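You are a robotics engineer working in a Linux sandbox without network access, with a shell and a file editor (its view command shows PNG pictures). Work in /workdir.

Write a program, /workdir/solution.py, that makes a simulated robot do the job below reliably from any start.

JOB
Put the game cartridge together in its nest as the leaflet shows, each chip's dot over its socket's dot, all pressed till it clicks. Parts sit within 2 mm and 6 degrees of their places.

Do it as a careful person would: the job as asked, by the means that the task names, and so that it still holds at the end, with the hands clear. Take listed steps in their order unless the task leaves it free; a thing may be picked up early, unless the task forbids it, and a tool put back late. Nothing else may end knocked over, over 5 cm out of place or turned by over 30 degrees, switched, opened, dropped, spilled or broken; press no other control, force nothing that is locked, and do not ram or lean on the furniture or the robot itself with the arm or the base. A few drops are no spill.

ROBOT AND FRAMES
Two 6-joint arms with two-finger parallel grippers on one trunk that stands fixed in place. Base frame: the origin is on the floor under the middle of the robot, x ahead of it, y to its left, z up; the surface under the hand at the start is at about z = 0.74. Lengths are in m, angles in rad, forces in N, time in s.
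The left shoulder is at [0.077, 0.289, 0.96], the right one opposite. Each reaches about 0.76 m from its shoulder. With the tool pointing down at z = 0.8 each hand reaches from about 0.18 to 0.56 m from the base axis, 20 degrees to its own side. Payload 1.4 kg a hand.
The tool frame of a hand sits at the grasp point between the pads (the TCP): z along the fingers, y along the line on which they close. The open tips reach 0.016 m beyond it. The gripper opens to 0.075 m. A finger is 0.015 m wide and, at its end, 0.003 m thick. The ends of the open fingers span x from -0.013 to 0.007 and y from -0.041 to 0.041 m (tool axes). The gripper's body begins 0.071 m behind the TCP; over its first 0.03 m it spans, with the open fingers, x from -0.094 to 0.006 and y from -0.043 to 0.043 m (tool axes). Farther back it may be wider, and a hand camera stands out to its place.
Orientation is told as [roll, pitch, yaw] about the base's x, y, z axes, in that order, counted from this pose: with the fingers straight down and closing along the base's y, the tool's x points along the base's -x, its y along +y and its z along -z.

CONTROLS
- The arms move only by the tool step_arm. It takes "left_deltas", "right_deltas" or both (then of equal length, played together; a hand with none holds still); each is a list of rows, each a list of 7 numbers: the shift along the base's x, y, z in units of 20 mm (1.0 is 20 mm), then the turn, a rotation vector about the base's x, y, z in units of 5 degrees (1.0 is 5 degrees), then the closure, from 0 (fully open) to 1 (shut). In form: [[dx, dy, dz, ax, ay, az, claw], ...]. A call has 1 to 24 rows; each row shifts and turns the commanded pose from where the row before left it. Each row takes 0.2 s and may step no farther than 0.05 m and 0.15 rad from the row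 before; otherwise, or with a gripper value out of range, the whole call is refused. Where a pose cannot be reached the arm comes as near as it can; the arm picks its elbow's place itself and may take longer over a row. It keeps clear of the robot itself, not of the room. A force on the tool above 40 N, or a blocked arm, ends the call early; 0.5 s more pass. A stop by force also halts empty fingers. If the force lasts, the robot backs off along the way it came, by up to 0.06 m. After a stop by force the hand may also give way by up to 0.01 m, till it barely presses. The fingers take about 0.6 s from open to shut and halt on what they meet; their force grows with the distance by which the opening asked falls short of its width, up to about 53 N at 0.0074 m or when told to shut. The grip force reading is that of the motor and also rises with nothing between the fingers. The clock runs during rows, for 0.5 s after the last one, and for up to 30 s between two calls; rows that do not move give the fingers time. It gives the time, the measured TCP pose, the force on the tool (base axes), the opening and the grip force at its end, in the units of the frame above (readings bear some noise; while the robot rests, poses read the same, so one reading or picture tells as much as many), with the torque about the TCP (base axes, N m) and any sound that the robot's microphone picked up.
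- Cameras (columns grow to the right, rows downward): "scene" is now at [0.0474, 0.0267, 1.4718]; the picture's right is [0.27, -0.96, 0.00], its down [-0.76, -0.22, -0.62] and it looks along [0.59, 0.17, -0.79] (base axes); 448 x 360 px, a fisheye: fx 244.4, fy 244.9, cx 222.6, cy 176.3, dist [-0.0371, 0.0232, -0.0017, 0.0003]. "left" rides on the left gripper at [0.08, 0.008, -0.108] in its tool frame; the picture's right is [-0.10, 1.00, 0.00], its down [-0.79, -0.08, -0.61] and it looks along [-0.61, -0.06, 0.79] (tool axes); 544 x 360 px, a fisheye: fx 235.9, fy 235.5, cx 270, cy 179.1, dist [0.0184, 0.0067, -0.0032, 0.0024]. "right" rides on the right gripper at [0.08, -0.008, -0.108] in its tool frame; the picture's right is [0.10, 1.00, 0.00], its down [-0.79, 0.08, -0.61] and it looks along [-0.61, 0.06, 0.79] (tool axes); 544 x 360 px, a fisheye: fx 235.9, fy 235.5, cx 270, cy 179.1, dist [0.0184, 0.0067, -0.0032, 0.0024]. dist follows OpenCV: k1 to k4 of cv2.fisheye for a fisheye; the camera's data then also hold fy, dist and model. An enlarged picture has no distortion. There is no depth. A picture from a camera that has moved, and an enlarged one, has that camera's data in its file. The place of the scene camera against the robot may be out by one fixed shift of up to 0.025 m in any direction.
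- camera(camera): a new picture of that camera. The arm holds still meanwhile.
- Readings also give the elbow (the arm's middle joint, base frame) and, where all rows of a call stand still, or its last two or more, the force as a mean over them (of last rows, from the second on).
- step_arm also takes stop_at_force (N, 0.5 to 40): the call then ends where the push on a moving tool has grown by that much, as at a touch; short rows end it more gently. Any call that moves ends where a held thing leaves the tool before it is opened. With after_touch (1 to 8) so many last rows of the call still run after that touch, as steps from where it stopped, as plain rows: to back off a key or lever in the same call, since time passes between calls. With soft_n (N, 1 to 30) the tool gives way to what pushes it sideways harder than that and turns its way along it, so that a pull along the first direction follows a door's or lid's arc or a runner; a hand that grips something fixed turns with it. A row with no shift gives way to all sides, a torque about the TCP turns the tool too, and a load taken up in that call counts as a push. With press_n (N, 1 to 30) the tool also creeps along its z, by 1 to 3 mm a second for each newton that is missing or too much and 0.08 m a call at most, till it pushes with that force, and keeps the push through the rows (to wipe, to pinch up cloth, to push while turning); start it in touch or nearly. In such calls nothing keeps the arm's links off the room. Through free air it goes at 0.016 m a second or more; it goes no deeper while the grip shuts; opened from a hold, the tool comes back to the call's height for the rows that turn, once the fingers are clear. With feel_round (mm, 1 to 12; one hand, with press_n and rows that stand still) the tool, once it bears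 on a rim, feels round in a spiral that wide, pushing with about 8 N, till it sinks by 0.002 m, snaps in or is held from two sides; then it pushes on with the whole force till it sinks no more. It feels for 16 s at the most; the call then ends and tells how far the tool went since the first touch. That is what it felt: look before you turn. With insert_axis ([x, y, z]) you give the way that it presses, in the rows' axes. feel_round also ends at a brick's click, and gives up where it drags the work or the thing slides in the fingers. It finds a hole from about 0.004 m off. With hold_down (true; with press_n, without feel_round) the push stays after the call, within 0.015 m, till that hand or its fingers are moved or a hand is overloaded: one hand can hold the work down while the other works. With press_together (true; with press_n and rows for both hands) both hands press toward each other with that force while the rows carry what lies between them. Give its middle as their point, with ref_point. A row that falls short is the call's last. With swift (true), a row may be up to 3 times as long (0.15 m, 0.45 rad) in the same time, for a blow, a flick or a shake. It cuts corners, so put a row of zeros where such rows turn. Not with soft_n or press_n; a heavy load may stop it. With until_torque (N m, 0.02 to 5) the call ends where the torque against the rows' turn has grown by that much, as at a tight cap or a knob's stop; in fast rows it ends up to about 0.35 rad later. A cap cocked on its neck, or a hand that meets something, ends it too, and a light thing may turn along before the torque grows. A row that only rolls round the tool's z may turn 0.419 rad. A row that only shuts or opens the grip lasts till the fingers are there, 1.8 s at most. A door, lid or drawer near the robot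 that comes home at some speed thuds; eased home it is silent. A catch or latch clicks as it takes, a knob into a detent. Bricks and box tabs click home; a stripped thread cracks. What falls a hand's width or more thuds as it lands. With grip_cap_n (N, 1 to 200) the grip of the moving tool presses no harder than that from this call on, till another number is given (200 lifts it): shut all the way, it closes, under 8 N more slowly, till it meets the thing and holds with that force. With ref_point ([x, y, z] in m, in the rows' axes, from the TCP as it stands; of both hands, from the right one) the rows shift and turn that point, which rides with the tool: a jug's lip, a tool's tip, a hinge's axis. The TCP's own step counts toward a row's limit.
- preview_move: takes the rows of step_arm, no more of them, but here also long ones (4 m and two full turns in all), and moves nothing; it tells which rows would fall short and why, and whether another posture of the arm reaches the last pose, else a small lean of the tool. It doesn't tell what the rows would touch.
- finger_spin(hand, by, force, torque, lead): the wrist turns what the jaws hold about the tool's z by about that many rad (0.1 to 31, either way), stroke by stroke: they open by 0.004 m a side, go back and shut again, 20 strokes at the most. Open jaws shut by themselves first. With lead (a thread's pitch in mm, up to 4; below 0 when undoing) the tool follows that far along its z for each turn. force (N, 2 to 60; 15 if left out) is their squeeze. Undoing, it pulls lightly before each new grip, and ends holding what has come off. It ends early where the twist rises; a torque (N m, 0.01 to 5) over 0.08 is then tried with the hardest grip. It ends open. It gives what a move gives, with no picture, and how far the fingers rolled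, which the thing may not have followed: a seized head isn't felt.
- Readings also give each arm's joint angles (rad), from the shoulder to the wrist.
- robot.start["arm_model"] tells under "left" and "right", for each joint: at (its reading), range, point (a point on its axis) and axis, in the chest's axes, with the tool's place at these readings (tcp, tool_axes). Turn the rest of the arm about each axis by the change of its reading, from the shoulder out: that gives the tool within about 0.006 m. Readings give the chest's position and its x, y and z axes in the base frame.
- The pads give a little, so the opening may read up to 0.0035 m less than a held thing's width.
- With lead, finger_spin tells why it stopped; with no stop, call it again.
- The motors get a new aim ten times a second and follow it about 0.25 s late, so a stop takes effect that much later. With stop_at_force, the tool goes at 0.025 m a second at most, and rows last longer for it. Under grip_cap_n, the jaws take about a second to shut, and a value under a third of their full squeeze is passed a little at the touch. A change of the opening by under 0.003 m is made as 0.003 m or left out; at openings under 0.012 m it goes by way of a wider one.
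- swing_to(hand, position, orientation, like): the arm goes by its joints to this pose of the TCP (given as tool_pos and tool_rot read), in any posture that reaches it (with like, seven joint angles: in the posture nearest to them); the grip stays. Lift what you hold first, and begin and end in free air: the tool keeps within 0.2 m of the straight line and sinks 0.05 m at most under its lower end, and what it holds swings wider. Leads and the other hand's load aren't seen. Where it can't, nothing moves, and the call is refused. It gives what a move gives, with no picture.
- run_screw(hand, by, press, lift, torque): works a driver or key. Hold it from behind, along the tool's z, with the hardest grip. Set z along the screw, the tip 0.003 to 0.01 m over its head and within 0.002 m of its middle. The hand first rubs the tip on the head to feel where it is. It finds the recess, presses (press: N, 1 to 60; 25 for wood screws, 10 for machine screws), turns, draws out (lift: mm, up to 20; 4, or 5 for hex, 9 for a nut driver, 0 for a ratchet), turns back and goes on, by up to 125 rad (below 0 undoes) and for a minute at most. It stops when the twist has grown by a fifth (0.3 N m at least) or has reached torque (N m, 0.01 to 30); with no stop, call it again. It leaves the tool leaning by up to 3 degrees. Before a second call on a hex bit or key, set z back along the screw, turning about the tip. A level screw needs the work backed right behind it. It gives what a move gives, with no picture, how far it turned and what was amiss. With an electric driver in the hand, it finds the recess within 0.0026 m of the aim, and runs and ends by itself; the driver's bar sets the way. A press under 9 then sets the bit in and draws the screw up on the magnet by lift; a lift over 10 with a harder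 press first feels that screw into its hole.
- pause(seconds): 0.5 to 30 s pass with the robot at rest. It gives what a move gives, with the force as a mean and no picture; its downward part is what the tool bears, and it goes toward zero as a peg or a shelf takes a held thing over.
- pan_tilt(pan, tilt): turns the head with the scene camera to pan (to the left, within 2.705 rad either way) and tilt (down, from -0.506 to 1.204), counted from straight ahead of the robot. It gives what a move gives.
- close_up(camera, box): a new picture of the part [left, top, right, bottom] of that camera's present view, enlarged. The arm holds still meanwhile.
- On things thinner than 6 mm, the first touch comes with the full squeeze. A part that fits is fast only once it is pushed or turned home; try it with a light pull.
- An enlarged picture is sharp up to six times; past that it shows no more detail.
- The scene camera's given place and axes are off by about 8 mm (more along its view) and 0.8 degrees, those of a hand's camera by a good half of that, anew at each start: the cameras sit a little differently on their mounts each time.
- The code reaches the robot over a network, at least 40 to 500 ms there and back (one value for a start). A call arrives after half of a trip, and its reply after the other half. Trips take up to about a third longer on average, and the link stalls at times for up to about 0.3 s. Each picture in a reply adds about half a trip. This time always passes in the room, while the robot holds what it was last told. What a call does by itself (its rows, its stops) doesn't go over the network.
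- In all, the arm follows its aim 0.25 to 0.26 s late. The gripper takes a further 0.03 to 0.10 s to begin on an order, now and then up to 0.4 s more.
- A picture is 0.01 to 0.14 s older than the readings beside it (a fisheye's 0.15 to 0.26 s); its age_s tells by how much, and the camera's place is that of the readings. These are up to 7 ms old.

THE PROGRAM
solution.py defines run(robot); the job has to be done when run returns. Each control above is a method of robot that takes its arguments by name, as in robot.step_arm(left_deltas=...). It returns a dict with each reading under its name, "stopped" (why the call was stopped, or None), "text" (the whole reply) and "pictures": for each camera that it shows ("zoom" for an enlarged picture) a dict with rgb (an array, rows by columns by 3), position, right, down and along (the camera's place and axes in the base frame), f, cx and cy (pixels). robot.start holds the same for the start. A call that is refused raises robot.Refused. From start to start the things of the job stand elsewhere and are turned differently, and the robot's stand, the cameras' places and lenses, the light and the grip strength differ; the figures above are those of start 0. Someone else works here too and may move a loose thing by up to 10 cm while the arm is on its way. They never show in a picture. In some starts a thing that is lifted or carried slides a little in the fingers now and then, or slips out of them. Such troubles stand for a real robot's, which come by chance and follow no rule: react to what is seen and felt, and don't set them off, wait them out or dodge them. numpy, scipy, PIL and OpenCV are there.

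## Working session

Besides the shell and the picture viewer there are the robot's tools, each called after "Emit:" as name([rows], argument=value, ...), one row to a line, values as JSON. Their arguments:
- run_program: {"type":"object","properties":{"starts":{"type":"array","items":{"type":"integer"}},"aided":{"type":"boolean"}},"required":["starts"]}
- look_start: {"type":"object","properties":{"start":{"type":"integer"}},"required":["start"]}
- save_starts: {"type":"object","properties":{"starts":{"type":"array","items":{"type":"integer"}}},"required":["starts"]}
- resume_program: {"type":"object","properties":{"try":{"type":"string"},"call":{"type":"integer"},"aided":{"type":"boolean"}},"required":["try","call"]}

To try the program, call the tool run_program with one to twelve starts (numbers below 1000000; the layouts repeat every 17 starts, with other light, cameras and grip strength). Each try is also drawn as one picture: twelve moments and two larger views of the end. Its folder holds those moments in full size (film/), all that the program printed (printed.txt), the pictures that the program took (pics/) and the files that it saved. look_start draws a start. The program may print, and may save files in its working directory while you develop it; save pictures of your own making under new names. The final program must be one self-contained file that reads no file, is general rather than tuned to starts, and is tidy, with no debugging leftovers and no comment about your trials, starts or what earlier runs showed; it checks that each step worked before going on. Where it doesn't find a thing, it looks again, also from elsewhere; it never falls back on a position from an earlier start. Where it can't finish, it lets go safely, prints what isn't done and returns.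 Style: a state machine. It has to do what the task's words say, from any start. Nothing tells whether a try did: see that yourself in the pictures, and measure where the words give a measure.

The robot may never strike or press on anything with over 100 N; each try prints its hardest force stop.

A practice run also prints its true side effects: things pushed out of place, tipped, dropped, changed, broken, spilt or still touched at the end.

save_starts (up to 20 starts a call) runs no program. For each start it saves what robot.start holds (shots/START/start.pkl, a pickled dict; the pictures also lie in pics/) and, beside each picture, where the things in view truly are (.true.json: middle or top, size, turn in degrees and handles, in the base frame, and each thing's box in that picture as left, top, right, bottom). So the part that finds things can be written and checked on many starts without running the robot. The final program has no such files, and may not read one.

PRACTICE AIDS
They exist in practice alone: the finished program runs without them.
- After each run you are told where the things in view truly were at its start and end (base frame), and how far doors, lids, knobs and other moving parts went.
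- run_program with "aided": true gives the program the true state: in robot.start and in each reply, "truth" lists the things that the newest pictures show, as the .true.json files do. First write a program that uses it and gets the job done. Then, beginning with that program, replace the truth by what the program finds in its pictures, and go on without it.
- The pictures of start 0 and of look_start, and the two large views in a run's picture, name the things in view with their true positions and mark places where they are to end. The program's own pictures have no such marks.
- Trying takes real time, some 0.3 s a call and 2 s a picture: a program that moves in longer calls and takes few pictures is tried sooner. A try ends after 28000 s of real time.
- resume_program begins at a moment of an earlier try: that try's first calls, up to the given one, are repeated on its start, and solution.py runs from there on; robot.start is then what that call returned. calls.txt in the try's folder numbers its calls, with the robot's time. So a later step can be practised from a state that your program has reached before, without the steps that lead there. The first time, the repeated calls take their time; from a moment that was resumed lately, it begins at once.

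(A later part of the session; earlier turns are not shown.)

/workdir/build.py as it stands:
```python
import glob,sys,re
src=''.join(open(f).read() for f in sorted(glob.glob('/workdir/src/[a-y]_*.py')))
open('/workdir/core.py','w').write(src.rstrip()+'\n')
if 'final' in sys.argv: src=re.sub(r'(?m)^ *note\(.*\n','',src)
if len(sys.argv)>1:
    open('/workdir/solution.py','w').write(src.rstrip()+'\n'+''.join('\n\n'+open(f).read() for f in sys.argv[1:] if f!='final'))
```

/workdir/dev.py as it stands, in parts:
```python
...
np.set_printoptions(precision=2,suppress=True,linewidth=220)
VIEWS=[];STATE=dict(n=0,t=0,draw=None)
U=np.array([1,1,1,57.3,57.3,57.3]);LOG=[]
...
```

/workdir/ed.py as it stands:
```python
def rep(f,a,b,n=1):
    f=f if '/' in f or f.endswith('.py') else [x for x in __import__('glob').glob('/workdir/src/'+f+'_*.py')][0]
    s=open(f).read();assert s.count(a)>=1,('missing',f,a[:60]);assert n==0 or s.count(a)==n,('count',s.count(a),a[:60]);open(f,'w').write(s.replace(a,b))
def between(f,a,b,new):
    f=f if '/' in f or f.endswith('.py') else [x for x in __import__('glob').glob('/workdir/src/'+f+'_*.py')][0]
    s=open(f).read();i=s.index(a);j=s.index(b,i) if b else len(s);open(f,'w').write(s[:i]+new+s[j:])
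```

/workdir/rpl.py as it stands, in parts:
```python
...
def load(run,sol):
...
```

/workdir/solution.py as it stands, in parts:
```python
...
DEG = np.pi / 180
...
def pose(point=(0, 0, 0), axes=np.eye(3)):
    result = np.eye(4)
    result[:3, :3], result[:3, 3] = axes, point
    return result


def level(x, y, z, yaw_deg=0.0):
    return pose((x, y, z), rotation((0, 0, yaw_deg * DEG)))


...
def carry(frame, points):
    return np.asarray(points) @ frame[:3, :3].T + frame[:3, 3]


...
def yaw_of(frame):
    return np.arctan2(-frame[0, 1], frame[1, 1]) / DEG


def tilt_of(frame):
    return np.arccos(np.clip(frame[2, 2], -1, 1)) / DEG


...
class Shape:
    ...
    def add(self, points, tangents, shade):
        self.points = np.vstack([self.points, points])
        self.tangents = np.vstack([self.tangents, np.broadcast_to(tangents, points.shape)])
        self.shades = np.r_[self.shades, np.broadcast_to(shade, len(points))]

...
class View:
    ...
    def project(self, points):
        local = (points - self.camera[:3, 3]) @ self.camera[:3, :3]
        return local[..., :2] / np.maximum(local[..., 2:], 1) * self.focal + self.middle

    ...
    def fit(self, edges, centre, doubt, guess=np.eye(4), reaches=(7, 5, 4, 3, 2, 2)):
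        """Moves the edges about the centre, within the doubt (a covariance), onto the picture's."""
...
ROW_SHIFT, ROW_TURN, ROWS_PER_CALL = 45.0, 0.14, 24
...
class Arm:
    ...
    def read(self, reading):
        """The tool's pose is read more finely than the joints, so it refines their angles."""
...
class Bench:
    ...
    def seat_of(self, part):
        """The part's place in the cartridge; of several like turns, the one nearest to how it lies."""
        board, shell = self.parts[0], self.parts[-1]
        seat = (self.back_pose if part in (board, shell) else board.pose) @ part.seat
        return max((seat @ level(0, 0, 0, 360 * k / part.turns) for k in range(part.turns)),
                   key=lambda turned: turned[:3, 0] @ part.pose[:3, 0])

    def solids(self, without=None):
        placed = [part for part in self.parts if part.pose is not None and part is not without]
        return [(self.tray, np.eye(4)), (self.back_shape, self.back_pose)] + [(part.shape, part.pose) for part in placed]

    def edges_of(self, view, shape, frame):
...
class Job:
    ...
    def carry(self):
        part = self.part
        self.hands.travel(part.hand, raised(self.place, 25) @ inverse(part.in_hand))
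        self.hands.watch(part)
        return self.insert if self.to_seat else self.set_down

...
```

```bash
cd /workdir && cat src/f_*.py src/h_*.py
```

```text
# ---------------------------------------------------------------- choosing grips and ways

PITCHES = range(-20, 46, 5)
TRAVEL_HEIGHT = 42.0
RELAY_COST = 3.0


def tips_on(point, yaw_deg, pitch_deg, depth, most_ahead=np.inf):
    """The hand that reaches the depth below a point, with the dipped part of its pads round it.

    Leaning pads dip with one corner; that lies at most so far ahead of the point.
    """
    x, height = np.mgrid[-16:PAD_HALF_WIDTH:0.2, -PAD_REACH:12:0.2].reshape(2, -1)
    outline = x > np.minimum(-PAD_HALF_WIDTH, finger_section(0)[0] - 0.842 * height)
    pad = carry(hand_pose((0, 0, 0), 0, pitch_deg), np.c_[x, 0 * x, -height][outline])
    corner = pad[pad[:, 2].argmin()]
    middle = pad[pad[:, 2] < corner[2] + depth, 0].mean()
    if abs(pitch_deg) > 7:
        middle = np.clip(middle, corner[0] - most_ahead, corner[0] + most_ahead)
    return level(*point, yaw_deg) @ hand_pose((-middle, 0, -corner[2] - depth), 0, pitch_deg)


def hand_points(opening):
    """Points on the fingers, the gripper's body, the wrist and the camera."""
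    points = []
    for side, height in itertools.product((-1, 1), (-PAD_REACH, 0, 2, 4, 7, 11, 18, 27, 50)):
        back, inner, outer = finger_section(max(height, 0))
        for x in np.linspace(back, FINGER_FRONT, 7 if height < 12 else 3):
            points += [(x, side * (opening / 2 + y), -height) for y in (inner, outer)]
    points += itertools.product((-94, -44, 6), (-55, 0, 55), (-87, -130))
    points += itertools.product((-85, -5), (-35, 35), (-190, -260))
    points += itertools.product((65, 105), (-30, 30), (-100, -135))
    return np.array(points)


class Grip:
    """A way for one arm to hold a part: the fingertips' pose in the part's frame."""

    def __init__(self, arm, tips, width, cost=0.0):
        self.arm, self.tips, self.width, self.cost = arm, tips, width, cost


def grip_on(part):
    """The grip that the part is held with, if it is."""
    return part.hand and Grip(part.hand, inverse(part.in_hand), part.hand.opening)


class Planner:
    def __init__(self, bench):
        self.bench = bench
        self.failed_poses = []

    def grips(self, part):
        """Leaning pads reach deeper, where there is room, since they hold with a corner."""
        grips = []
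        for yaw, pitch, offset in itertools.product((0, 90, 180, 270), PITCHES, part.grip_offsets):
            width = part.size[1 - yaw // 90 % 2]
            if width > FULL_OPENING - 12:
                continue
            middle = carry(level(0, 0, part.size[2], yaw), (offset, 0, 0))
            full = part.grip_depth + min(abs(pitch) / 20, 1.4 if part.is_round else 0.8)
            cost = (pitch / 25) ** 2 + abs(offset) / 15 + (width < 12) + 0.6 * (part.is_round and abs(pitch) > 7)
            for depth in {full, min(part.grip_depth, 5.0)}:
                tips = tips_on(middle, yaw, pitch, depth, 3 if part.is_round else np.inf)
                grips += [Grip(arm, tips, width, cost + 1.5 * (depth < full)) for arm in self.bench.arms]
        return grips

    def blocked(self, frames, opening, part=None, margin=0.3):
        """Whether the hand, at each of these poses, would meet something other than the part."""
        points = hand_points(opening) @ np.swapaxes(frames[:, :3, :3], 1, 2) + frames[:, None, :3, 3]
        x, y, z = np.moveaxis(points, 2, 0)
        over_mat = ((points[..., :2] > MAT_LOW) & (points[..., :2] < MAT_HIGH)).all(2)
        hit = z < np.where(over_mat, 0, TABLE) - 1.8
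        hit |= (x > LEAFLET_FOOT + LEAFLET_LEAN * z - 6 - 3 * margin) & (np.abs(y) < 220) & (z < 270)
        for shape, place in self.bench.solids(without=part):
            local = carry(inverse(place), points)
            for low, high in shape.boxes:
                hit |= ((local > low - margin) & (local < high + (margin, margin, -0.3))).all(2)
        return hit.any(1)

    def crowding(self, frames, opening, part):
        """What it costs to work close to other things; infinite where the hand does not fit."""
        return np.where(self.blocked(frames, opening, part), np.inf, self.blocked(frames, opening, part, 2.2) * 0.7)

    def room(self, tips, width, part, give=0.0):
        """By how much the fingers can open around a part, if the hand may give way aside by this share of it."""
        def fits(room):
            frames = np.array([tips @ pose((0, side * give * room, 0)) for side in (-1, 0, 1)])
            return not self.blocked(frames, width + room, part, 0.5 if give else 1).all()

        return max([3.5] + [room for room in (5, 7, 10) if fits(room)])

    def strain(self, arm, frames):
        """What it costs the arm to work at each of these poses; infinite out of its reach.

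        It moves poorly with a joint near its limit, with its elbow nearly straight, across the chest,
        and with the back of its gripper at the trunk.
        """
        backs = carry(inverse(arm.footing()), frames[:, :3] @ (-94, 0, -110, 1))
        cost = 4.0 * (np.hypot(backs[:, 0], backs[:, 1]) < 205)
        for height in 0, 20:
            angles, reached = arm.solve(raised(frames, height))
            near_limit = np.maximum(0, 1 - np.minimum(angles - arm.chain.low, arm.chain.high - angles) / 0.15)
            stretched = np.maximum(0, 0.85 - angles[:, 2]) / 0.2
            across_chest = np.clip((angles[:, :2] - (0.82, 1.04)) / 0.1, 0, 1).prod(1)
            cost += np.where(reached, 1.2 * (near_limit ** 2).sum(1) + stretched ** 2 + 2 * across_chest, np.inf)
        for failed in (frame for other, frame in self.failed_poses if other is arm):
            near = np.linalg.norm(frames[:, :2, 3] - failed[:2, 3], axis=1) < 25
            cost += near * ((frames[:, :3, :3] * failed[:3, :3]).sum((1, 2)) > 1 + 2 * np.cos(12 * DEG))
        return cost

    def costs(self, part, grips, places):
        """For each grip and each place of the part: the cost, and which of its like turns is meant."""
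        turned = np.array([[place @ level(0, 0, 0, 360 * k / part.turns) for k in range(part.turns)] for place in places])
        costs = np.zeros((len(grips), len(places), part.turns))
        for arm, width in {(grip.arm, grip.width) for grip in grips}:
            chosen = [k for k, grip in enumerate(grips) if (grip.arm, grip.width) == (arm, width)]
            frames = np.array([turned @ grips[k].tips for k in chosen]).reshape(-1, 4, 4)
            cost = self.strain(arm, frames)
            open_to = np.flatnonzero(np.isfinite(cost))
            cost[open_to] += self.crowding(frames[open_to], width + 3.5, part)
            costs[chosen] = cost.reshape(len(chosen), len(places), part.turns)
        costs += np.array([grip.cost for grip in grips])[:, None, None] / 2
        return costs.min(2), turned[np.arange(len(places)), costs.argmin(2)]

    def relay_places(self, part):
        """Level places, turned every way, where the part may be put down to be taken anew."""
        others = [carry(place, box) for shape, place in self.bench.solids(without=part)
                  for low, high in shape.boxes for box in [list(itertools.product(*zip(low, high)))]]
        low, high = np.min(others, 1)[:, :2], np.max(others, 1)[:, :2]
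        room = part.radius + 6
        spots = [(x, y, 0) for x, y in itertools.product((-135, -105, -75), range(-175, 176, 35))
                 if np.linalg.norm(np.maximum(0, np.maximum(low - (x, y), (x, y) - high)), axis=1).min() > max(room, 28)]
        spots = sorted(spots, key=lambda spot: np.linalg.norm(spot))[:6]
        if part.size[2] == CHIP_HEIGHT:
            taken = [other.likely_at if other.pose is None else other.pose[:3, 3]
                     for other in self.bench.parts if other is not part]
            spots += [pad for pad in PADS if all(
                point is None or np.linalg.norm(np.subtract(point, pad)[:2]) > 45 for point in taken)]
        places = [level(*spot, yaw) for spot in spots for yaw in range(0, 360 // part.turns, 30)]
        return places + ([part.taken_from] if part.hand else [])

    def resting_place(self, part, held):
        """A free place that the hand can bring the part to."""
        costs, poses = self.costs(part, [held], self.relay_places(part))
        if not np.isfinite(costs.min()):
            raise Trouble("there is no free place in reach")
        return poses[0, costs.argmin()]

    def route(self, part, seat, held=None):
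        """The first leg of the best way to the seat: a grip, the part's pose in it, and where it goes."""
        grips = self.grips(part) + ([held] if held else [])
        places = [part.pose, seat]
        for widen in False, True:
            if widen:
                places += self.relay_places(part)
            costs, poses = self.costs(part, grips, places)
            if held:
                costs[:, 0] = np.inf
                costs[-1, 0] = 0
            legs = (costs[:, :, None] + costs[:, None]).min(0)
            detour = np.array([np.linalg.norm(place[:3, 3] - part.pose[:3, 3]) / 400 for place in places])
            rest = np.full(len(places), np.inf)
            for _ in range(3):
                rest[1] = 0
                rest = RELAY_COST + detour + (legs + rest).min(1)
            rest[:2] = np.inf, 0
            totals = costs[:, :1] + costs + rest
            if totals.min() < RELAY_COST + 1:
                break
        if not np.isfinite(totals.min()):
            raise Trouble("no arm can bring it to its seat")
        grip, place = np.unravel_index(totals.argmin(), totals.shape)
        chosen = grips[grip]
        if chosen is not held and part.pose[2, 3] < 1:
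            # On the bare mat the pads reach no deeper than the part's foot.
            chosen.tips = raised(chosen.tips, max(0, -0.2 - carry(chosen.tips, hand_points(0))[:, 2].min()))
        return chosen, poses[grip, 0], poses[grip, place], place == 1

    def viewpoint(self, point, height, arms, avoid_yaws=()):
        """One of the arms (the first by choice) and a pose from which its camera sees the point."""
        choices = list(itertools.product(range(-120, 121, 30), range(-15, 46, 10)))
        frames = np.array([hand_pose(np.add(point, (0, 0, height)), yaw, pitch)
                           @ pose((-height * (0.25 + min(pitch, 0) * DEG), 0, 0)) for yaw, pitch in choices])
        barred = self.blocked(frames, FULL_OPENING)
        costs = np.array([self.strain(arm, frames) + np.where(barred, np.inf, rank) + [
            (pitch / 20) ** 2 + abs(yaw - yaw_of(arm.tips)) / 200 + 3 * any(abs(yaw - other) < 50 for other in avoid_yaws)
            for yaw, pitch in choices] for rank, arm in enumerate(arms)])
        if not np.isfinite(costs.min()):
            raise Trouble("no hand gets there to look")
        arm, choice = np.unravel_index(costs.argmin(), costs.shape)
        return arms[arm], frames[choice]

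    def pressing_pose(self, part, seat, arms):
        """One of the arms (the first by choice) and a pose with its shut fingers on the seated part."""
        choices = list(itertools.product(range(-180, 180, 15), PITCHES))
        frames = np.array([tips_on(carry(seat, (0, 0, part.size[2])), *choice, 0.3) for choice in choices])
        crowding = self.crowding(frames, 0, part)
        costs = np.array([self.strain(arm, frames) + crowding + 3 * rank + [
            (pitch / 20) ** 2 + abs(yaw - yaw_of(arm.tips)) / 200 for yaw, pitch in choices]
            for rank, arm in enumerate(arms)])
        if not np.isfinite(costs.min()):
            raise Trouble("no hand gets there to press")
        arm, choice = np.unravel_index(costs.argmin(), costs.shape)
        return arms[arm], frames[choice]


# ---------------------------------------------------------------- the job

SETBACKS_PER_PART = 14
LANDINGS = (0, 0), (0, 0), (0.7, 0), (-0.7, 0), (0, 0)


class Job:
    """The state machine: each state does one step, checks it and returns the next state."""

    def __init__(self, robot):
        self.robot = robot
        self.bench = Bench(robot)
        self.planner = Planner(self.bench)
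        self.hands = Hands(self.bench, self.planner)
        self.part = None
        self.grip = self.place = self.to_seat = None
        self.setbacks = self.presses = self.rechecks = 0
        self.looked_from, self.candidates = [], []

    def run(self):
        state = self.survey
        while state:
            note("STATE", state.__name__, self.part and self.part.name)
            snaps = self.bench.snaps
            try:
                state = state()
            except (Trouble, self.robot.Refused, np.linalg.LinAlgError) as trouble:
                state = self.recover(trouble, state)
            if self.bench.snaps > snaps and self.part and not self.part.hand:
                self.part.clicked = True

    def survey(self):
        """Finds the tray, and the front shell, which may lie anywhere on it."""
        for arm in self.bench.arms:
            self.hands.park(arm)
        if not any(self.bench.find_tray(pan) for pan in (0.0, 0.3, -0.3)):
            raise Trouble("the tray is not in sight")
        shell = self.bench.parts[-1]
        for place in self.bench.search_tray(shell)[:1]:
            shell.pose, shell.likely_at = place, place[:3, 3]
        return self.calibrate

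    def calibrate(self):
        """Each hand measures its camera's mount and looks at the nest."""
        for arm in self.bench.arms[::-1]:
            yaws = []
            while arm.camera is None or not self.bench.look(arm, WIDE_BOX).registered:
                if len(yaws) == 3:
                    raise Trouble(f"the {arm.side} hand's camera can't be matched to the tray")
                frame = self.planner.viewpoint((0, 0, 10), 90, [arm], yaws)[1]
                yaws.append(yaw_of(frame))
                self.hands.travel(arm, frame, FULL_OPENING)
                self.bench.calibrate(arm)
        return self.next_part

    def next_part(self):
        """Takes the next part of the leaflet. If one has popped out again, all are pressed once more."""
        parts = self.bench.parts
        fitted = [part for part in parts if part.clicked]
        if self.bench.snaps - self.bench.pops < len(fitted) and all(part.seated for part in fitted):
            self.rechecks += 1
            for part in parts[-1:] if parts[-1].clicked else fitted:
                part.seated = False
        self.part = next((part for part in parts if not part.seated), None)
        self.setbacks = self.presses = 0
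        self.looked_from, self.candidates, self.planner.failed_poses = [], [], []
        return self.locate if self.part and self.rechecks < 3 else self.withdraw

    def locate(self):
        """Looks closely where the part is likely to be."""
        part, bench = self.part, self.bench
        if part.likely_at is None:
            return self.search
        part.measured = False
        arm, frame = self.planner.viewpoint(part.likely_at, 70, self.hands.arms, self.looked_from)
        self.looked_from.append(yaw_of(frame))
        self.hands.travel(arm, frame, FULL_OPENING)
        view = self.hands.sight(arm, WIDE_BOX)
        if not part.is_large:
            view = bench.look(arm)
        bench.mask_others(view, part)
        for reach in 12, 55:
            place = bench.find_near(view, part, part.likely_at, reach)
            if place is not None:
                part.pose, part.likely_at = place, place[:3, 3]
                self.looked_from, self.candidates = [], []
                near_seat = np.hypot(*gap(place, bench.seat_of(part))[:2]) < 5
                if near_seat and self.presses < 2 and bench.lies_in_seat(view, part):
                    return self.press
                return self.plan
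        if len(self.looked_from) % 2 == 0:
            part.likely_at = None
        raise Trouble("it is not where it was expected")

    def search(self):
        """Looks over the whole tray with the head's camera."""
        self.part.pose = None
        if not self.candidates:
            if self.hands.active:
                self.hands.park(self.hands.active)
            self.candidates = self.bench.search_tray(self.part)[:2]
        if not self.candidates:
            raise Trouble("it is nowhere on the tray")
        self.part.likely_at, self.looked_from = self.candidates.pop(0)[:3, 3], []
        return self.locate

    def plan(self):
        """Chooses the arm and the grip, and whether the part must be put down on its way."""
        part = self.part
        seat = raised(self.bench.seat_of(part), part.catch)
        self.grip, turned, self.place, self.to_seat = self.planner.route(part, seat, grip_on(part))
        if self.to_seat:
            self.place = raised(self.place, -part.catch)
        note("route", self.grip.arm.side, self.grip.width, yaw_of(turned @ self.grip.tips), np.degrees(np.arcsin(-self.grip.tips[2, 0])), self.to_seat, self.place[:3, 3], yaw_of(self.place @ self.grip.tips))
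        if part.hand:
            return self.carry
        part.pose, part.measured = turned, True
        return self.pick

    def pick(self):
        self.hands.pick(self.part, self.grip)
        return self.carry

    def carry(self):
        part = self.part
        self.hands.travel(part.hand, raised(self.place, 25) @ inverse(part.in_hand))
        self.hands.watch(part)
        return self.insert if self.to_seat else self.set_down

    def set_down(self):
        """Puts the part down, so that it can be taken with another grip."""
        self.hands.set_down(self.part, self.place)
        self.hands.release(self.part)
        return self.locate

    def insert(self):
        part, hands = self.part, self.hands
        hands.go(part.hand, raised(self.place, part.rim + 12) @ inverse(part.in_hand), 60)
        for attempt, aside in enumerate(LANDINGS):
            if attempt:
                hands.go(part.hand, raised(part.hand.tips, 12), 40)
            if hands.let_down(part, self.place, aside):
                break
        hands.release(part)
        self.presses = 0
        return self.inspect

    def inspect(self):
        """Measures how the part lies in its seat. All but the board are pressed till they click or go no deeper."""
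        part, bench = self.part, self.bench
        part.measured = False
        view = self.hands.sight(self.hands.active, part.box)
        bench.follow_cartridge(view)
        if not bench.lies_in_seat(view, part):
            raise Trouble("it is not in its seat")
        seat = bench.seat_of(part)
        height = part.pose[2, 3] - seat[2, 3]
        if part is bench.parts[0] and height < 1:
            part.pose = level(*part.pose[:2, 3], seat[2, 3], yaw_of(part.pose))
        elif part.clicked or (self.presses == 2 and height < part.catch / 2):
            part.pose = seat
        elif self.presses < 2:
            ray = view.camera[:3, 3] - part.top
            return self.press if ray[2] > np.hypot(*ray[:2]) and height < part.catch + 0.5 else self.look_again
        else:
            raise Trouble("it does not go home")
        part.measured = part.seated = True
        return self.next_part

    def look_again(self):
        """A part on its seat's rim can look as if it were inside, but not from two sides."""
        hands = self.hands
        arm, frame = self.planner.viewpoint(self.part.top, 35, hands.arms, [yaw_of(hands.active.tips)])
        hands.travel(arm, frame, FULL_OPENING)
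        if not self.bench.lies_in_seat(hands.sight(arm, self.part.box), self.part):
            raise Trouble("it is not in its seat")
        return self.press

    def press(self):
        self.presses += 1
        self.hands.press(self.part, self.bench.seat_of(self.part))
        return self.inspect

    def recover(self, trouble, failed_state):
        """Decides how to go on after a step has failed."""
        note("TROUBLE", trouble)
        part = self.part
        self.setbacks += 1
        self.planner.failed_poses.append((self.hands.active, self.hands.goal))
        if part and part.hand and not self.hands.holds(part):
            part.likely_at = part.hand.tips[:3, 3] * (1, 1, 0)
            part.hand = part.pose = None
        if self.setbacks <= SETBACKS_PER_PART:
            if part and part.hand:
                return self.put_away if failed_state in (self.plan, self.put_away) else self.plan
            return self.locate if part else self.survey
        if self.setbacks == SETBACKS_PER_PART + 1:
            print(f"Giving up on {'the ' + part.name if part else 'the job'}: {trouble}.")
            return self.put_away if part and part.hand else self.withdraw
        return self.withdraw if self.setbacks == SETBACKS_PER_PART + 2 else self.report

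    def put_away(self):
        """Lays down a part that can't be fitted as it is held, with the hand as it was when it took it."""
        part, grip = self.part, self.hands.grasp.grip
        part.in_hand = inverse(grip.tips)
        place = self.planner.resting_place(part, grip)
        self.hands.travel(part.hand, raised(place, 25) @ grip.tips)
        self.hands.set_down(part, place)
        self.hands.release(part)
        return self.locate if self.setbacks <= SETBACKS_PER_PART else self.withdraw

    def withdraw(self):
        if self.part and self.part.hand:
            self.hands.release(self.part)
        if self.hands.active:
            self.hands.park(self.hands.active)
        return self.report

    def report(self):
        missing = [part.name for part in self.bench.parts if not part.seated]
        print("Not in place: " + ", ".join(missing) + "." if missing else "The cartridge is together.")


def run(robot):
    Job(robot).run()
```

```bash
cd /workdir && cat src/g_*.py
```

```text
# ---------------------------------------------------------------- handling the parts

GRIP_FORCE = 30
PRESS_FORCES = 8, 16, 22, 27, 32
HOVER = 3.5
LEAST_MATCH = 0.35


def level_axes(frame):
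    return rotation((0, 0, yaw_of(frame) * DEG))


def tolerance(frame, across, along, height, tilt_deg, yaw_deg):
    """Scales a pose's error so that 1 is just good enough; x and y are the frame's, made level."""
    limits = np.array([across, along, height, tilt_deg * DEG, tilt_deg * DEG, yaw_deg * DEG])
    return np.kron(np.eye(2), level_axes(frame).T) / limits[:, None]


def squeezed(in_hand):
    """A part's pose in the hand once the pads have centred it and turned its sides square to them."""
    side = np.abs(in_hand[1, :2]).argmax()
    normal = in_hand[:3, side] * np.sign(in_hand[1, side])
    return twist(np.r_[0, -in_hand[1, 3], 0, np.cross(normal, (0, 1, 0))], in_hand[:3, 3]) @ in_hand


class Grasp:
    """How the held part was taken, how it lay in the hand when last measured, and how well its picture matched."""

    def __init__(self, grip, in_hand, opening, quality):
        self.grip, self.in_hand, self.opening, self.quality = grip, in_hand, opening, quality


class Hands:
    """What a hand does with a part. One hand works at a time, and the other waits aside."""

    def __init__(self, bench, planner):
        self.bench, self.planner = bench, planner
        self.active = None
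        self.grasp = self.goal = None

    @property
    def arms(self):
        return sorted(self.bench.arms, key=lambda arm: arm is not self.active)

    # Getting about

    def within_reach(self, arm, frame, most, bend=0.7):
        """The pose, drawn toward the shoulder as far as it takes to keep the elbow bent, at most by so much."""
        inward = (carry(arm.footing(), arm.chain.pivots[0]) - frame[:3, 3]) * (1, 1, 0)
        goals = [pose(shift * inward / np.linalg.norm(inward)) @ frame for shift in np.linspace(0, most, 5)]
        angles, reached = arm.solve(goals)
        return goals[(np.minimum(angles[:, 2], bend) * reached).argmax()]

    def rise(self, arm, height=TRAVEL_HEIGHT, bend=0.7):
        short = height - arm.tips[2, 3]
        way = max(short, 12)
        return short < 4 or arm.move(self.within_reach(arm, raised(arm.tips, way), way, bend), speed=80)

    def park(self, arm):
        """Takes a hand away from the tray. Tells whether it got there."""
        aside = hand_pose((270, 400 if arm.side == "left" else -400, 930), 0, 0)
        for height in 75, 90, 60:
            self.rise(arm, height, 0.9)
            if arm.move(arm.footing() @ aside, speed=200):
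                self.active = None if self.active is arm else self.active
                return True
        return False

    def go(self, arm, goal, speed):
        if not arm.move(goal, speed):
            raise Trouble("the arm did not get there")

    def travel(self, arm, goal, opening=None):
        """To a pose over the tray, above all that stands on it, with the other arm out of the way."""
        if self.active not in (None, arm) and not self.park(self.active):
            raise Trouble("the other arm is in the way")
        self.active, self.goal = arm, goal
        if not (self.rise(arm) and self.rise(arm)):
            raise Trouble("the hand did not rise")
        if opening is not None:
            arm.closure = 1 - min(opening, FULL_OPENING) / FULL_OPENING
        self.go(arm, self.within_reach(arm, raised(goal, max(0, TRAVEL_HEIGHT - goal[2, 3])), 24), 150)

    def sight(self, arm, box=NEAR_BOX):
        view = self.bench.look(arm, box)
        if not view.registered:
            raise Trouble("the hand's camera shows nothing known")
        return view

    def steer(self, arm, observe, limits, tries):
        """Looks and corrects till the hand is where observe() wants it, or no step would help.

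        Returns the scaled error.
        """
        for attempt in range(tries + 1):
            wanted = gap(observe(), arm.tips)
            if np.hypot(*wanted[:2]) > 15:
                raise Trouble("the hand is far from where it should be")
            error = np.linalg.norm(limits @ wanted)
            step, left_over = arm.best_step(wanted, limits)
            note("steer", wanted * U, left_over, error)
            if error < 1 + 0.07 * attempt or attempt == tries or (attempt and left_over > 0.85 * error):
                return error
            if not arm.nudge(step):
                raise Trouble("the arm was stopped")

    def line_up(self, arm, observe, limits, good_enough):
        """Comes down to the pose that observe() gives, anew from above if it ends too far off."""
        for approach in range(3):
            if approach:
                self.go(arm, raised(observe(), 10), 40)
            self.go(arm, raised(observe(), 1), 40)
            if self.steer(arm, observe, limits, 7) < good_enough + 0.5 * approach:
                return
        raise Trouble("the hand does not line up")

    def land(self, arm, observe, limits, depth):
        """Lines the hand up on the shoulder's arc through the pose that observe() gives, and sinks past it."""
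        slant = arm.slant()
        limits = limits.copy()
        limits[[0, 1, 3, 4, 5], 2] -= limits[[0, 1, 3, 4, 5]] @ slant
        goal = None

        def hover():
            nonlocal goal
            goal = observe()
            return twist(HOVER * slant, goal[:3, 3]) @ goal

        self.line_up(arm, hover, limits, 1.9)
        arm.sink(arm.tips[2, 3] - goal[2, 3] + depth)

    # Taking a part

    def pick(self, part, grip):
        arm, bench, located = grip.arm, self.bench, part.pose

        def observe(height):
            part.pose = located
            if bench.refit(self.sight(arm, WIDE_BOX), part) < LEAST_MATCH:
                raise Trouble("it is not where it was")
            return raised(part.pose @ grip.tips, height)

        room = self.planner.room(part.pose @ grip.tips, grip.width, part)
        along, aside, clear = 1.3 if part.is_round else 1.8, max(0.6, 0.15 * room), part.grip_depth + 4.5
        self.travel(arm, raised(part.pose @ grip.tips, 25), grip.width + room)
        self.line_up(arm, lambda: observe(clear), tolerance(part.pose @ grip.tips, 2, aside, 3, 2.5, 3), 2)
        self.go(arm, part.pose @ grip.tips, 20)
        limits = tolerance(arm.tips, along, aside, part.grip_play, 2.5, 3)
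        for _ in range(2):
            self.steer(arm, lambda: observe(0), limits, 8)
            note("EASE", (before := arm.tips)[2, 3])
            arm.ease()
            note("eased", gap(arm.tips, before) * U, np.linalg.norm(limits @ gap(part.pose @ grip.tips, arm.tips)))
            if np.linalg.norm(limits @ gap(part.pose @ grip.tips, arm.tips)) < 2:
                break
        else:
            raise Trouble("the fingers do not get round it")
        if not self.close_on(part, grip):
            part.hand = None
            arm.set_opening(grip.width + room)
            raise Trouble("the fingers did not take it well")
        self.go(arm, raised(arm.tips, 14), 40)
        self.watch(part)

    def close_on(self, part, grip):
        """Shuts the fingers and measures how the part lies in them. Tells whether the grip is good."""
        arm, before, resting = grip.arm, grip.arm.tips, part.pose
        arm.emptied = part.measured = part.clicked = False
        arm.set_opening(0, grip_cap_n=GRIP_FORCE)
        note("closed", arm.opening, gap(before, resting @ grip.tips) * U, gap(arm.tips, before) * U)
        if not -2.4 < arm.opening - grip.width < 0.3:
            return False

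        # The hand may give way as it shuts, with the part or without it, and may turn it or not.
        way = gap(arm.tips, before)[:3]
        part.taken_from = resting
        part.hand, part.in_hand = arm, squeezed(inverse(arm.tips) @ pose(way / 2) @ resting)
        turn = gap(arm.tips @ part.in_hand, resting)[3:]
        doubt = spread((0.55, 0.3, 0.3), (0.5, 0.6, 1), level_axes(arm.tips))
        slide = way - arm.tips[:3, 1] * (way @ arm.tips[:3, 1])
        doubt[:3, :3] += np.outer(slide, slide) / 4
        doubt[3:, 3:] += np.outer(turn, turn) / 2
        view = self.bench.look(arm, part.box)
        edges = self.bench.edges_of(view, part.shape, part.pose)
        turns = [twist(np.r_[0, 0, 0, 0, 0, yaw * DEG], part.top) for yaw in range(-4, 5, 2)]
        fit = self.take_best(part, view.fit(edges, part.top, doubt, reaches=(10, 7, 5, 4, 3, 2, 2)),
                             [view.fit(edges, part.top, doubt, guess) for guess in view.search(edges, turns, 5, 0.4)])
        self.grasp = Grasp(grip, part.in_hand, arm.opening, fit.quality)
        note("grasp", fit.quality, gap(arm.tips, part.pose @ grip.tips) * U, gap(part.pose, resting) * U)
        off = gap(arm.tips, part.pose @ grip.tips)
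        return fit.quality > LEAST_MATCH and np.hypot(*off[:2]) < 3.2 and abs(off[2]) < part.grip_play + 1.1

    def take_best(self, part, expected, others):
        """Corrects the held part's pose by the expected fit, unless another is clearly better."""
        fit = max([expected] + [other for other in others if other.matched > 1.2 * expected.matched],
                  key=lambda fit: fit.matched * (1 - 0.25 * np.linalg.norm(rotation_vector(fit.motion[:3, :3]))))
        if fit.quality > LEAST_MATCH:
            part.pose = fit.motion @ part.pose
            part.in_hand = inverse(part.hand.tips) @ part.pose
        return fit

    def find_in_hand(self, view, part):
        """Measures the held part's pose, also if it has slid. Tells how well it matches."""
        tips = part.hand.tips
        edges = self.bench.edges_of(view, part.shape, part.pose)
        fit, others = view.fit(edges, part.top, spread((0.15, 0.1, 0.15), (0.3, 0.6, 0.3), tips[:3, :3])), []
        sliding = spread((0.7, 0.1, 4), (0.5, 3, 3), level_axes(tips))
        if fit.quality < 0.8 * self.grasp.quality:
            # Light alone can shift one edge. If the part has sunk, all its edges have gone up the picture.
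            others = [view.fit(edges, part.top, sliding, pose((0, 0, -z))) for z in np.arange(0, part.grip_depth, 0.75)]
            others = [other for other in others
                      if other.matched and (part.top - carry(other.motion, part.top))[2] < 0.65 * part.grip_depth
                      and (view.project(edges.points) - view.project(carry(other.motion, edges.points)))[:, 1].min() > 1.5]
        if max(other.quality for other in [fit] + others) < (0.42 if part.is_plain else 0.8) * self.grasp.quality:
            turns = [angle * DEG * tips[:3, 1] for angle in range(-32, 33, 8)]
            turns += [angle * DEG * tips[:3, 2] for angle in (-12, -8, -4, 4, 8, 12)]
            guesses = [twist(np.r_[0, 0, z, turn], tips[:3, 3]) for z in (-3, 0) for turn in turns]
            others += [view.fit(edges, part.top, sliding, guess) for guess in view.search(edges, guesses, 10, 0.6, 4)]
        note("SLID?", fit.quality, [round(o.quality, 2) for o in others], self.grasp.quality) if others else 0
        return self.take_best(part, fit, others).quality

    def holds(self, part):
        return part.hand is not None and not part.hand.emptied and part.hand.opening > self.grasp.opening - 2.5

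    def watch(self, part):
        """Looks at the part in the hand, and at what lies beyond it."""
        arm, grasp = part.hand, self.grasp
        if not self.holds(part):
            raise Trouble("it slipped out of the fingers")
        part.in_hand = grasp.in_hand
        view = self.bench.look(arm, part.box)
        quality = self.find_in_hand(view, part)
        slide = gap(part.in_hand, grasp.in_hand)
        note("watch", quality, slide * U)
        grasp.quality = max(quality, 0.95 * grasp.quality)
        extent = np.linalg.norm(slide[:3]) + np.linalg.norm(slide[3:]) * part.size[0] / 2
        if extent > 1:
            note("SLID", slide * U)
            grasp.in_hand = part.in_hand
        if extent > 3:
            raise Trouble("it slid in the fingers")
        return view

    # Putting it down

    def let_down(self, part, seat, aside):
        """Lines the part up over its seat and lowers it. Tells whether it got inside the rim."""
        def observe():
            if not self.watch(part).registered:
                raise Trouble("the hand's camera shows nothing known")
            return pose(level_axes(arm.tips) @ (*aside, part.rim - 0.4)) @ seat @ inverse(part.in_hand)

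        arm, snaps = part.hand, self.bench.snaps
        self.land(arm, observe, tolerance(seat, 0.45, 0.45, 2.5, 2, 8 if part.is_round else 26 / part.radius), 5)
        if self.bench.snaps == snaps:
            observe()
            if part.pressed_in_hand and np.hypot(*gap(part.pose, seat)[:2]) < 1.6:
                note("before", gap(part.pose, seat) * U)
                if not self.bear_down(arm, PRESS_FORCES[:-1]):
                    observe()
        if self.bench.snaps > snaps:
            return True

        # The picture tells the part's distance only roughly: it may lie elsewhere on its line of sight.
        offset, ray = gap(part.pose, seat)[:3], part.top - (arm.tips @ arm.camera)[:3, 3]
        to_catch, to_rim = ((height - offset[2]) * ray / ray[2]
                            for height in (np.clip(offset[2], 0.3, part.catch), part.rim))
        against_inside = to_catch[2] ** 2 + (np.hypot(*(offset + to_catch)[:2]) / 0.7) ** 2
        against_rim = to_rim[2] ** 2 + (max(0, 1 - np.hypot(*(offset + to_rim)[:2])) / 0.4) ** 2 + 2
        note("landed", gap(part.pose, seat) * U, against_inside, against_rim)
        if against_inside < min(against_rim, 9):
            return True
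        if not part.is_large and abs(to_rim[2]) < 4:
            self.grasp.in_hand = inverse(arm.tips) @ pose(0.6 * to_rim) @ part.pose
        return False

    def set_down(self, part, place):
        arm = part.hand
        for height in 14, 5:
            self.bench.look(arm, WIDE_BOX)
            self.go(arm, raised(place, height) @ inverse(part.in_hand), 50)
        self.bench.look(arm, WIDE_BOX)
        arm.move(raised(place, -4) @ inverse(part.in_hand), speed=20, free=False)
        arm.push(3)
        registered = self.bench.look(arm, WIDE_BOX).registered
        note("set", gap(part.pose, place) * U)
        if registered and part.pose[2, 3] > place[2, 3] + 6:
            raise Trouble("something lies where it was to be put down")

    def release(self, part):
        arm = part.hand
        self.bench.carry_along(arm)
        width = self.grasp.opening + 0.8
        opening = max(width + self.planner.room(raised(arm.tips, 0.7), width, part, 0.3), 12.5)
        arm.ease()
        arm.set_opening(opening)
        note("let go", arm.opening - width, opening - width)
        if arm.opening < opening - 1:
            # The fingers have met something, and would take it along if they stayed wedged.
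            arm.set_opening(max(arm.opening - 3, width + 1))
            note("UNWEDGE", arm.opening - width)
        part.hand, part.likely_at = None, part.pose[:3, 3]
        arm.move(raised(arm.tips, 16), speed=50)

    def bear_down(self, arm, forces):
        """Presses harder and harder till something clicks. Tells whether it did."""
        snaps = arm.snaps
        for force in forces:
            if not arm.push(force) or arm.snaps > snaps:
                break
        note("bore", force, arm.reading[arm.side + "_wrist_force"])
        arm.ease()
        return arm.snaps > snaps

    def press(self, part, seat):
        """Presses on a part with shut fingers."""
        arm, goal = self.planner.pressing_pose(part, seat, self.arms)

        def observe():
            self.sight(arm, part.box)
            return raised(goal, part.catch)

        self.travel(arm, raised(goal, 15), 0)
        snaps = arm.snaps
        self.land(arm, observe, tolerance(goal, *np.clip(part.size[:1] / 8, 0.9, 2).repeat(2), 2.5, 3, 6), 3)
        if arm.snaps == snaps:
            self.bear_down(arm, PRESS_FORCES)
        arm.move(raised(arm.tips, 16), speed=50)
```

```bash
cd /workdir && python3 build.py final && python3 -m py_compile solution.py && awk 'length>120{print FILENAME":"FNR": "length": "$0}' solution.py; grep -n "tilt_of\|\bU\b\|note" solution.py; python3 -m pyflakes solution.py 2>&1 | head; python3 - <<'E'
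import ast,re,collections
s=open('/workdir/solution.py').read()
t=ast.parse(s)
words=collections.Counter(re.findall(r'[A-Za-z_]\w*',re.sub(r'(?s)""".*?"""','',re.sub(r'#.*','',s))))
names=set()
for n in ast.walk(t):
    if isinstance(n,(ast.FunctionDef,ast.ClassDef)): names.add(n.name)
    if isinstance(n,ast.Name) and isinstance(n.ctx,ast.Store): names.add(n.id)
    if isinstance(n,ast.Attribute) and isinstance(n.ctx,ast.Store): names.add(n.attr)
    if isinstance(n,ast.arg): names.add(n.arg)
print('once:',[n for n in names if words[n]<2])
# per-function unused locals / args
for f in ast.walk(t):
    if isinstance(f,ast.FunctionDef):
        st={n.id for n in ast.walk(f) if isinstance(n,ast.Name) and isinstance(n.ctx,ast.Store)}|{a.arg for a in f.args.args}
        ld={n.id for n in ast.walk(f) if isinstance(n,ast.Name) and isinstance(n.ctx,ast.Load)}
        u=st-ld-{'_','self'}
        if u: print(f.name,u)
# attributes stored, never loaded
sa={n.attr for n in ast.walk(t) if isinstance(n,ast.Attribute) and isinstance(n.ctx,ast.Store)}
la={n.attr for n in ast.walk(t) if isinstance(n,ast.Attribute) and isinstance(n.ctx,ast.Load)}
print('attr never loaded',sa-la)
E
```

```text
solution.py:191: 121:     for start, end, outside in (((far, left), (near, left), eye[1] > left), ((near, left), (near, right), eye[0] < near),
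solution.py:709: 122:         count = int(np.ceil(max(1, np.linalg.norm(way[:3]) / (0.2 * speed), 1.25 * np.abs(end - start).max() / ROW_TURN)))
solution.py:905: 121:         return [(self.tray, np.eye(4)), (self.back_shape, self.back_pose)] + [(part.shape, part.pose) for part in placed]
solution.py:1088: 138:         inside = (best.quality > 0.45 and np.hypot(*offset[:2]) < (1.3 if part.clicked or part.is_large else 0.9) and offset[2] < part.rim
solution.py:1274: 122:         turned = np.array([[place @ level(0, 0, 0, 360 * k / part.turns) for k in range(part.turns)] for place in places])
solution.py:1293: 121:                  if np.linalg.norm(np.maximum(0, np.maximum(low - (x, y), (x, y) - high)), axis=1).min() > max(room, 28)]
solution.py:1347: 122:             (pitch / 20) ** 2 + abs(yaw - yaw_of(arm.tips)) / 200 + 3 * any(abs(yaw - other) < 50 for other in avoid_yaws)
solution.py:1575: 123:                       and (view.project(edges.points) - view.project(carry(other.motion, edges.points)))[:, 1].min() > 1.5]
73:def tilt_of(frame):
python3.13: No module named pyflakes
once: ['tilt_of']
attr never loaded set()
```

```bash
cd /workdir && python3 - <<'E'
from ed import *
rep('a','''def tilt_of(frame):
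    return np.arccos(np.clip(frame[2, 2], -1, 1)) / DEG


''','')
s=open('dev.py').read()
if 'def tilt_of' not in s:
    open('dev.py','w').write(s.replace("VIEWS=[]","def tilt_of(frame): return np.arccos(np.clip(frame[2, 2], -1, 1)) / DEG\nVIEWS=[]",1))
rep('b','''    for start, end, outside in (((far, left), (near, left), eye[1] > left), ((near, left), (near, right), eye[0] < near),
                                ((near, right), (far, right), eye[1] < right)):
''','''    for start, end, outside in (((far, left), (near, left), eye[1] > left),
                                ((near, left), (near, right), eye[0] < near),
                                ((near, right), (far, right), eye[1] < right)):
''')
rep('d','''        count = int(np.ceil(max(1, np.linalg.norm(way[:3]) / (0.2 * speed), 1.25 * np.abs(end - start).max() / ROW_TURN)))
''','''        rows = np.linalg.norm(way[:3]) / (0.2 * speed), 1.25 * np.abs(end - start).max() / ROW_TURN
        count = int(np.ceil(max(1, *rows)))
''')
rep('e','''        placed = [part for part in self.parts if part.pose is not None and part is not without]
        return [(self.tray, np.eye(4)), (self.back_shape, self.back_pose)] + [(part.shape, part.pose) for part in placed]
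''','''        placed = [(part.shape, part.pose) for part in self.parts if part.pose is not None and part is not without]
        return [(self.tray, np.eye(4)), (self.back_shape, self.back_pose)] + placed
''')
rep('e','''        inside = (best.quality > 0.45 and np.hypot(*offset[:2]) < (1.3 if part.clicked or part.is_large else 0.9) and offset[2] < part.rim
''','''        most_aside = 1.3 if part.clicked or part.is_large else 0.9
        inside = (best.quality > 0.45 and np.hypot(*offset[:2]) < most_aside and offset[2] < part.rim
''')
rep('f','''        turned = np.array([[place @ level(0, 0, 0, 360 * k / part.turns) for k in range(part.turns)] for place in places])
''','''        turned = np.array([part.like_poses(place) for place in places])
''')
rep('e','''    @property
    def is_round(self):
        return self.turns > 4
''','''    @property
    def is_round(self):
        return self.turns > 4

    def like_poses(self, place):
        return [place @ level(0, 0, 0, 360 * k / self.turns) for k in range(self.turns)]
''')
rep('e','''        return max((seat @ level(0, 0, 0, 360 * k / part.turns) for k in range(part.turns)),
                   key=lambda turned: turned[:3, 0] @ part.pose[:3, 0])
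''','''        return max(part.like_poses(seat), key=lambda turned: turned[:3, 0] @ part.pose[:3, 0])
''')
rep('f','''        room = part.radius + 6
''','''        room = max(part.radius + 6, 28)
''')
rep('f',""".min() > max(room, 28)]""",""".min() > room]""")
rep('f','''            (pitch / 20) ** 2 + abs(yaw - yaw_of(arm.tips)) / 200 + 3 * any(abs(yaw - other) < 50 for other in avoid_yaws)
            for yaw, pitch in choices] for rank, arm in enumerate(arms)])
''','''            (pitch / 20) ** 2 + abs(yaw - yaw_of(arm.tips)) / 200
            + 3 * any(abs(yaw - other) < 50 for other in avoid_yaws)
            for yaw, pitch in choices] for rank, arm in enumerate(arms)])
''')
between('g','''            # Light alone can shift one edge.''','''        if max(other.quality for other in [fit] + others)''','''            # Light alone can shift one edge. If the part has sunk, all its edges have gone up the picture.
            for depth in np.arange(0, part.grip_depth, 0.75):
                other = view.fit(edges, part.top, sliding, pose((0, 0, -depth)))
                sunk = (part.top - carry(other.motion, part.top))[2]
                risen = (view.project(edges.points) - view.project(carry(other.motion, edges.points)))[:, 1]
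                if other.matched and sunk < 0.65 * part.grip_depth and risen.min() > 1.5:
                    others.append(other)
''')
E
python3 build.py final && python3 -m py_compile solution.py && awk 'length>120{print FILENAME":"FNR": "length": "$0}' solution.py; diff -r src043 src; cat mock.py | head -30; cat replay.py | head -40; ls runs | tail -3; ls runs/043* | head -30
```

```text
diff -r src043/a_geometry.py src/a_geometry.py
73,76d72
< def tilt_of(frame):
<     return np.arccos(np.clip(frame[2, 2], -1, 1)) / DEG
< 
< 
diff -r src043/b_shapes.py src/b_shapes.py
108c108,109
<     for start, end, outside in (((far, left), (near, left), eye[1] > left), ((near, left), (near, right), eye[0] < near),
---
>     for start, end, outside in (((far, left), (near, left), eye[1] > left),
>                                 ((near, left), (near, right), eye[0] < near),
diff -r src043/d_arm.py src/d_arm.py
233c233,234
<         count = int(np.ceil(max(1, np.linalg.norm(way[:3]) / (0.2 * speed), 1.25 * np.abs(end - start).max() / ROW_TURN)))
---
>         rows = np.linalg.norm(way[:3]) / (0.2 * speed), 1.25 * np.abs(end - start).max() / ROW_TURN
>         count = int(np.ceil(max(1, *rows)))
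diff -r src043/e_bench.py src/e_bench.py
70a71,73
>     def like_poses(self, place):
>         return [place @ level(0, 0, 0, 360 * k / self.turns) for k in range(self.turns)]
> 
112,113c115
<         return max((seat @ level(0, 0, 0, 360 * k / part.turns) for k in range(part.turns)),
<                    key=lambda turned: turned[:3, 0] @ part.pose[:3, 0])
---
>         return max(part.like_poses(seat), key=lambda turned: turned[:3, 0] @ part.pose[:3, 0])
116,117c118,119
<         placed = [part for part in self.parts if part.pose is not None and part is not without]
<         return [(self.tray, np.eye(4)), (self.back_shape, self.back_pose)] + [(part.shape, part.pose) for part in placed]
---
>         placed = [(part.shape, part.pose) for part in self.parts if part.pose is not None and part is not without]
>         return [(self.tray, np.eye(4)), (self.back_shape, self.back_pose)] + placed
304c306,307
<         inside = (best.quality > 0.45 and np.hypot(*offset[:2]) < (1.3 if part.clicked or part.is_large else 0.9) and offset[2] < part.rim
---
>         most_aside = 1.3 if part.clicked or part.is_large else 0.9
>         inside = (best.quality > 0.45 and np.hypot(*offset[:2]) < most_aside and offset[2] < part.rim
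diff -r src043/f_plan.py src/f_plan.py
114c114
<         turned = np.array([[place @ level(0, 0, 0, 360 * k / part.turns) for k in range(part.turns)] for place in places])
---
>         turned = np.array([part.like_poses(place) for place in places])
131c131
<         room = part.radius + 6
---
>         room = max(part.radius + 6, 28)
133c133
<                  if np.linalg.norm(np.maximum(0, np.maximum(low - (x, y), (x, y) - high)), axis=1).min() > max(room, 28)]
---
>                  if np.linalg.norm(np.maximum(0, np.maximum(low - (x, y), (x, y) - high)), axis=1).min() > room]
187c187,188
<             (pitch / 20) ** 2 + abs(yaw - yaw_of(arm.tips)) / 200 + 3 * any(abs(yaw - other) < 50 for other in avoid_yaws)
---
>             (pitch / 20) ** 2 + abs(yaw - yaw_of(arm.tips)) / 200
>             + 3 * any(abs(yaw - other) < 50 for other in avoid_yaws)
diff -r src043/g_skills.py src/g_skills.py
210,213c210,215
<             others = [view.fit(edges, part.top, sliding, pose((0, 0, -z))) for z in np.arange(0, part.grip_depth, 0.75)]
<             others = [other for other in others
<                       if other.matched and (part.top - carry(other.motion, part.top))[2] < 0.65 * part.grip_depth
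<                       and (view.project(edges.points) - view.project(carry(other.motion, edges.points)))[:, 1].min() > 1.5]
---
>             for depth in np.arange(0, part.grip_depth, 0.75):
>                 other = view.fit(edges, part.top, sliding, pose((0, 0, -depth)))
>                 sunk = (part.top - carry(other.motion, part.top))[2]
>                 risen = (view.project(edges.points) - view.project(carry(other.motion, edges.points)))[:, 1]
>                 if other.matched and sunk < 0.65 * part.grip_depth and risen.min() > 1.5:
>                     others.append(other)
"quick offline check of vision parts on recorded pictures"
"python3 replay.py RUN [first:last:step calls to draw] [cols size]"
import sys,pickle,glob,cv2,numpy as np,importlib.util
from t1 import draw
from sh import sheet
run=sys.argv[1];rec=pickle.load(open(f'runs/{run}/rec.pkl','rb'))
spec=importlib.util.spec_from_file_location('sol','solution.py');S=importlib.util.module_from_spec(spec);spec.loader.exec_module(S)
want=set(eval('np.r_['+sys.argv[2]+']').tolist()) if len(sys.argv)>2 else set();ims={}
FILES=sorted(glob.glob(f'runs/{run}/pics/*_zoom.png'),key=lambda f:int(f.split('/')[-1].split('_')[0]))
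class End(BaseException):pass
class Rep:
    replay=True;start=rec['start'];Refused=RuntimeError;k=0
    def __getattr__(s,m):
        def call(**kw):
            if s.k>=len(rec['log']) or (want and s.k>max(want)): raise End
            mm,_,r=rec['log'][s.k];s.k+=1
            if mm!=m: print('diverged',s.k,m,mm);raise End
            r=dict(r);r['pictures']={c:{**p,'rgb':cv2.imread(FILES.pop(0))[...,::-1].copy()} for c,p in r['pictures'].items()}
            return r
        return call
def hook(b,v):
    if S.STATE['n'] in want:
        e=b.landmarks(v);sets=[e.points[v.clear(v.project(e.points))]]+[b.edges_of(v,p.shape,p.pose).points for p in b.parts if p.pose is not None and not p.measured]
        ims[S.STATE['n']]=draw(v,sets if 'raw' not in sys.argv else [])
S.STATE['draw']=hook
import io,contextlib
try:
    with contextlib.redirect_stdout(sys.stdout if "loud" in sys.argv else io.StringIO()): S.run(Rep())
except End:pass
if ims: sheet(list(ims.values()),int(sys.argv[3]) if len(sys.argv)>3 else 4,int(sys.argv[4]) if len(sys.argv)>4 else 480,'a',list(ims))
043_start74
043_start75
043_start78
runs/043_start63:
calls.txt
film
film.png
log.txt
pics
printed.txt
rec.pkl
solution.py

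runs/043_start66:
calls.txt
film
film.png
log.txt
pics
printed.txt
rec.pkl
solution.py

runs/043_start67:
calls.txt
film
film.png
log.txt
pics
printed.txt
rec.pkl
solution.py
```

```bash
cd /workdir && cat > eq.py <<'E'
import sys,pickle,glob,cv2,numpy as np,importlib.util
run=sys.argv[1];rec=pickle.load(open(f'runs/{run}/rec.pkl','rb'))
spec=importlib.util.spec_from_file_location('sol','solution.py');S=importlib.util.module_from_spec(spec);spec.loader.exec_module(S)
FILES=sorted(glob.glob(f'runs/{run}/pics/*_zoom.png'),key=lambda f:int(f.split('/')[-1].split('_')[0]))
class End(BaseException):pass
class Ref(Exception):pass
worst=0
class Rep:
    start=rec['start'];Refused=Ref;k=0
    def __getattr__(s,m):
        def call(**kw):
            global worst
            mm,k0,r=rec['log'][s.k];s.k+=1
            if mm!=m or set(kw)!=set(k0): print('diverged',s.k,m,mm);raise End
            for a in kw:
                if not isinstance(kw[a],str):
                    if np.shape(kw[a])!=np.shape(k0[a]): print('shape',s.k);raise End
                    worst=max(worst,np.abs(np.array(kw[a])-k0[a]).max())
            r=dict(r);r['pictures']={c:{**p,'rgb':cv2.imread(FILES.pop(0))[...,::-1].copy()} for c,p in r['pictures'].items()}
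            return r
        return call
R=Rep()
try: S.run(R)
except End: pass
print(run,R.k,len(rec['log']),worst)
E
nproc; for s in 67 72 73; do (timeout 550 python3 eq.py 043_start$s > eq$s.txt 2>&1 &) ; done; sleep 5; while pgrep -f "eq.py 043" >/dev/null; do sleep 3; done; cat eq67.txt eq72.txt eq73.txt
```

```text
2
The cartridge is together.
043_start67 430 430 0
The cartridge is together.
043_start72 480 480 0
The cartridge is together.
043_start73 473 473 0
```

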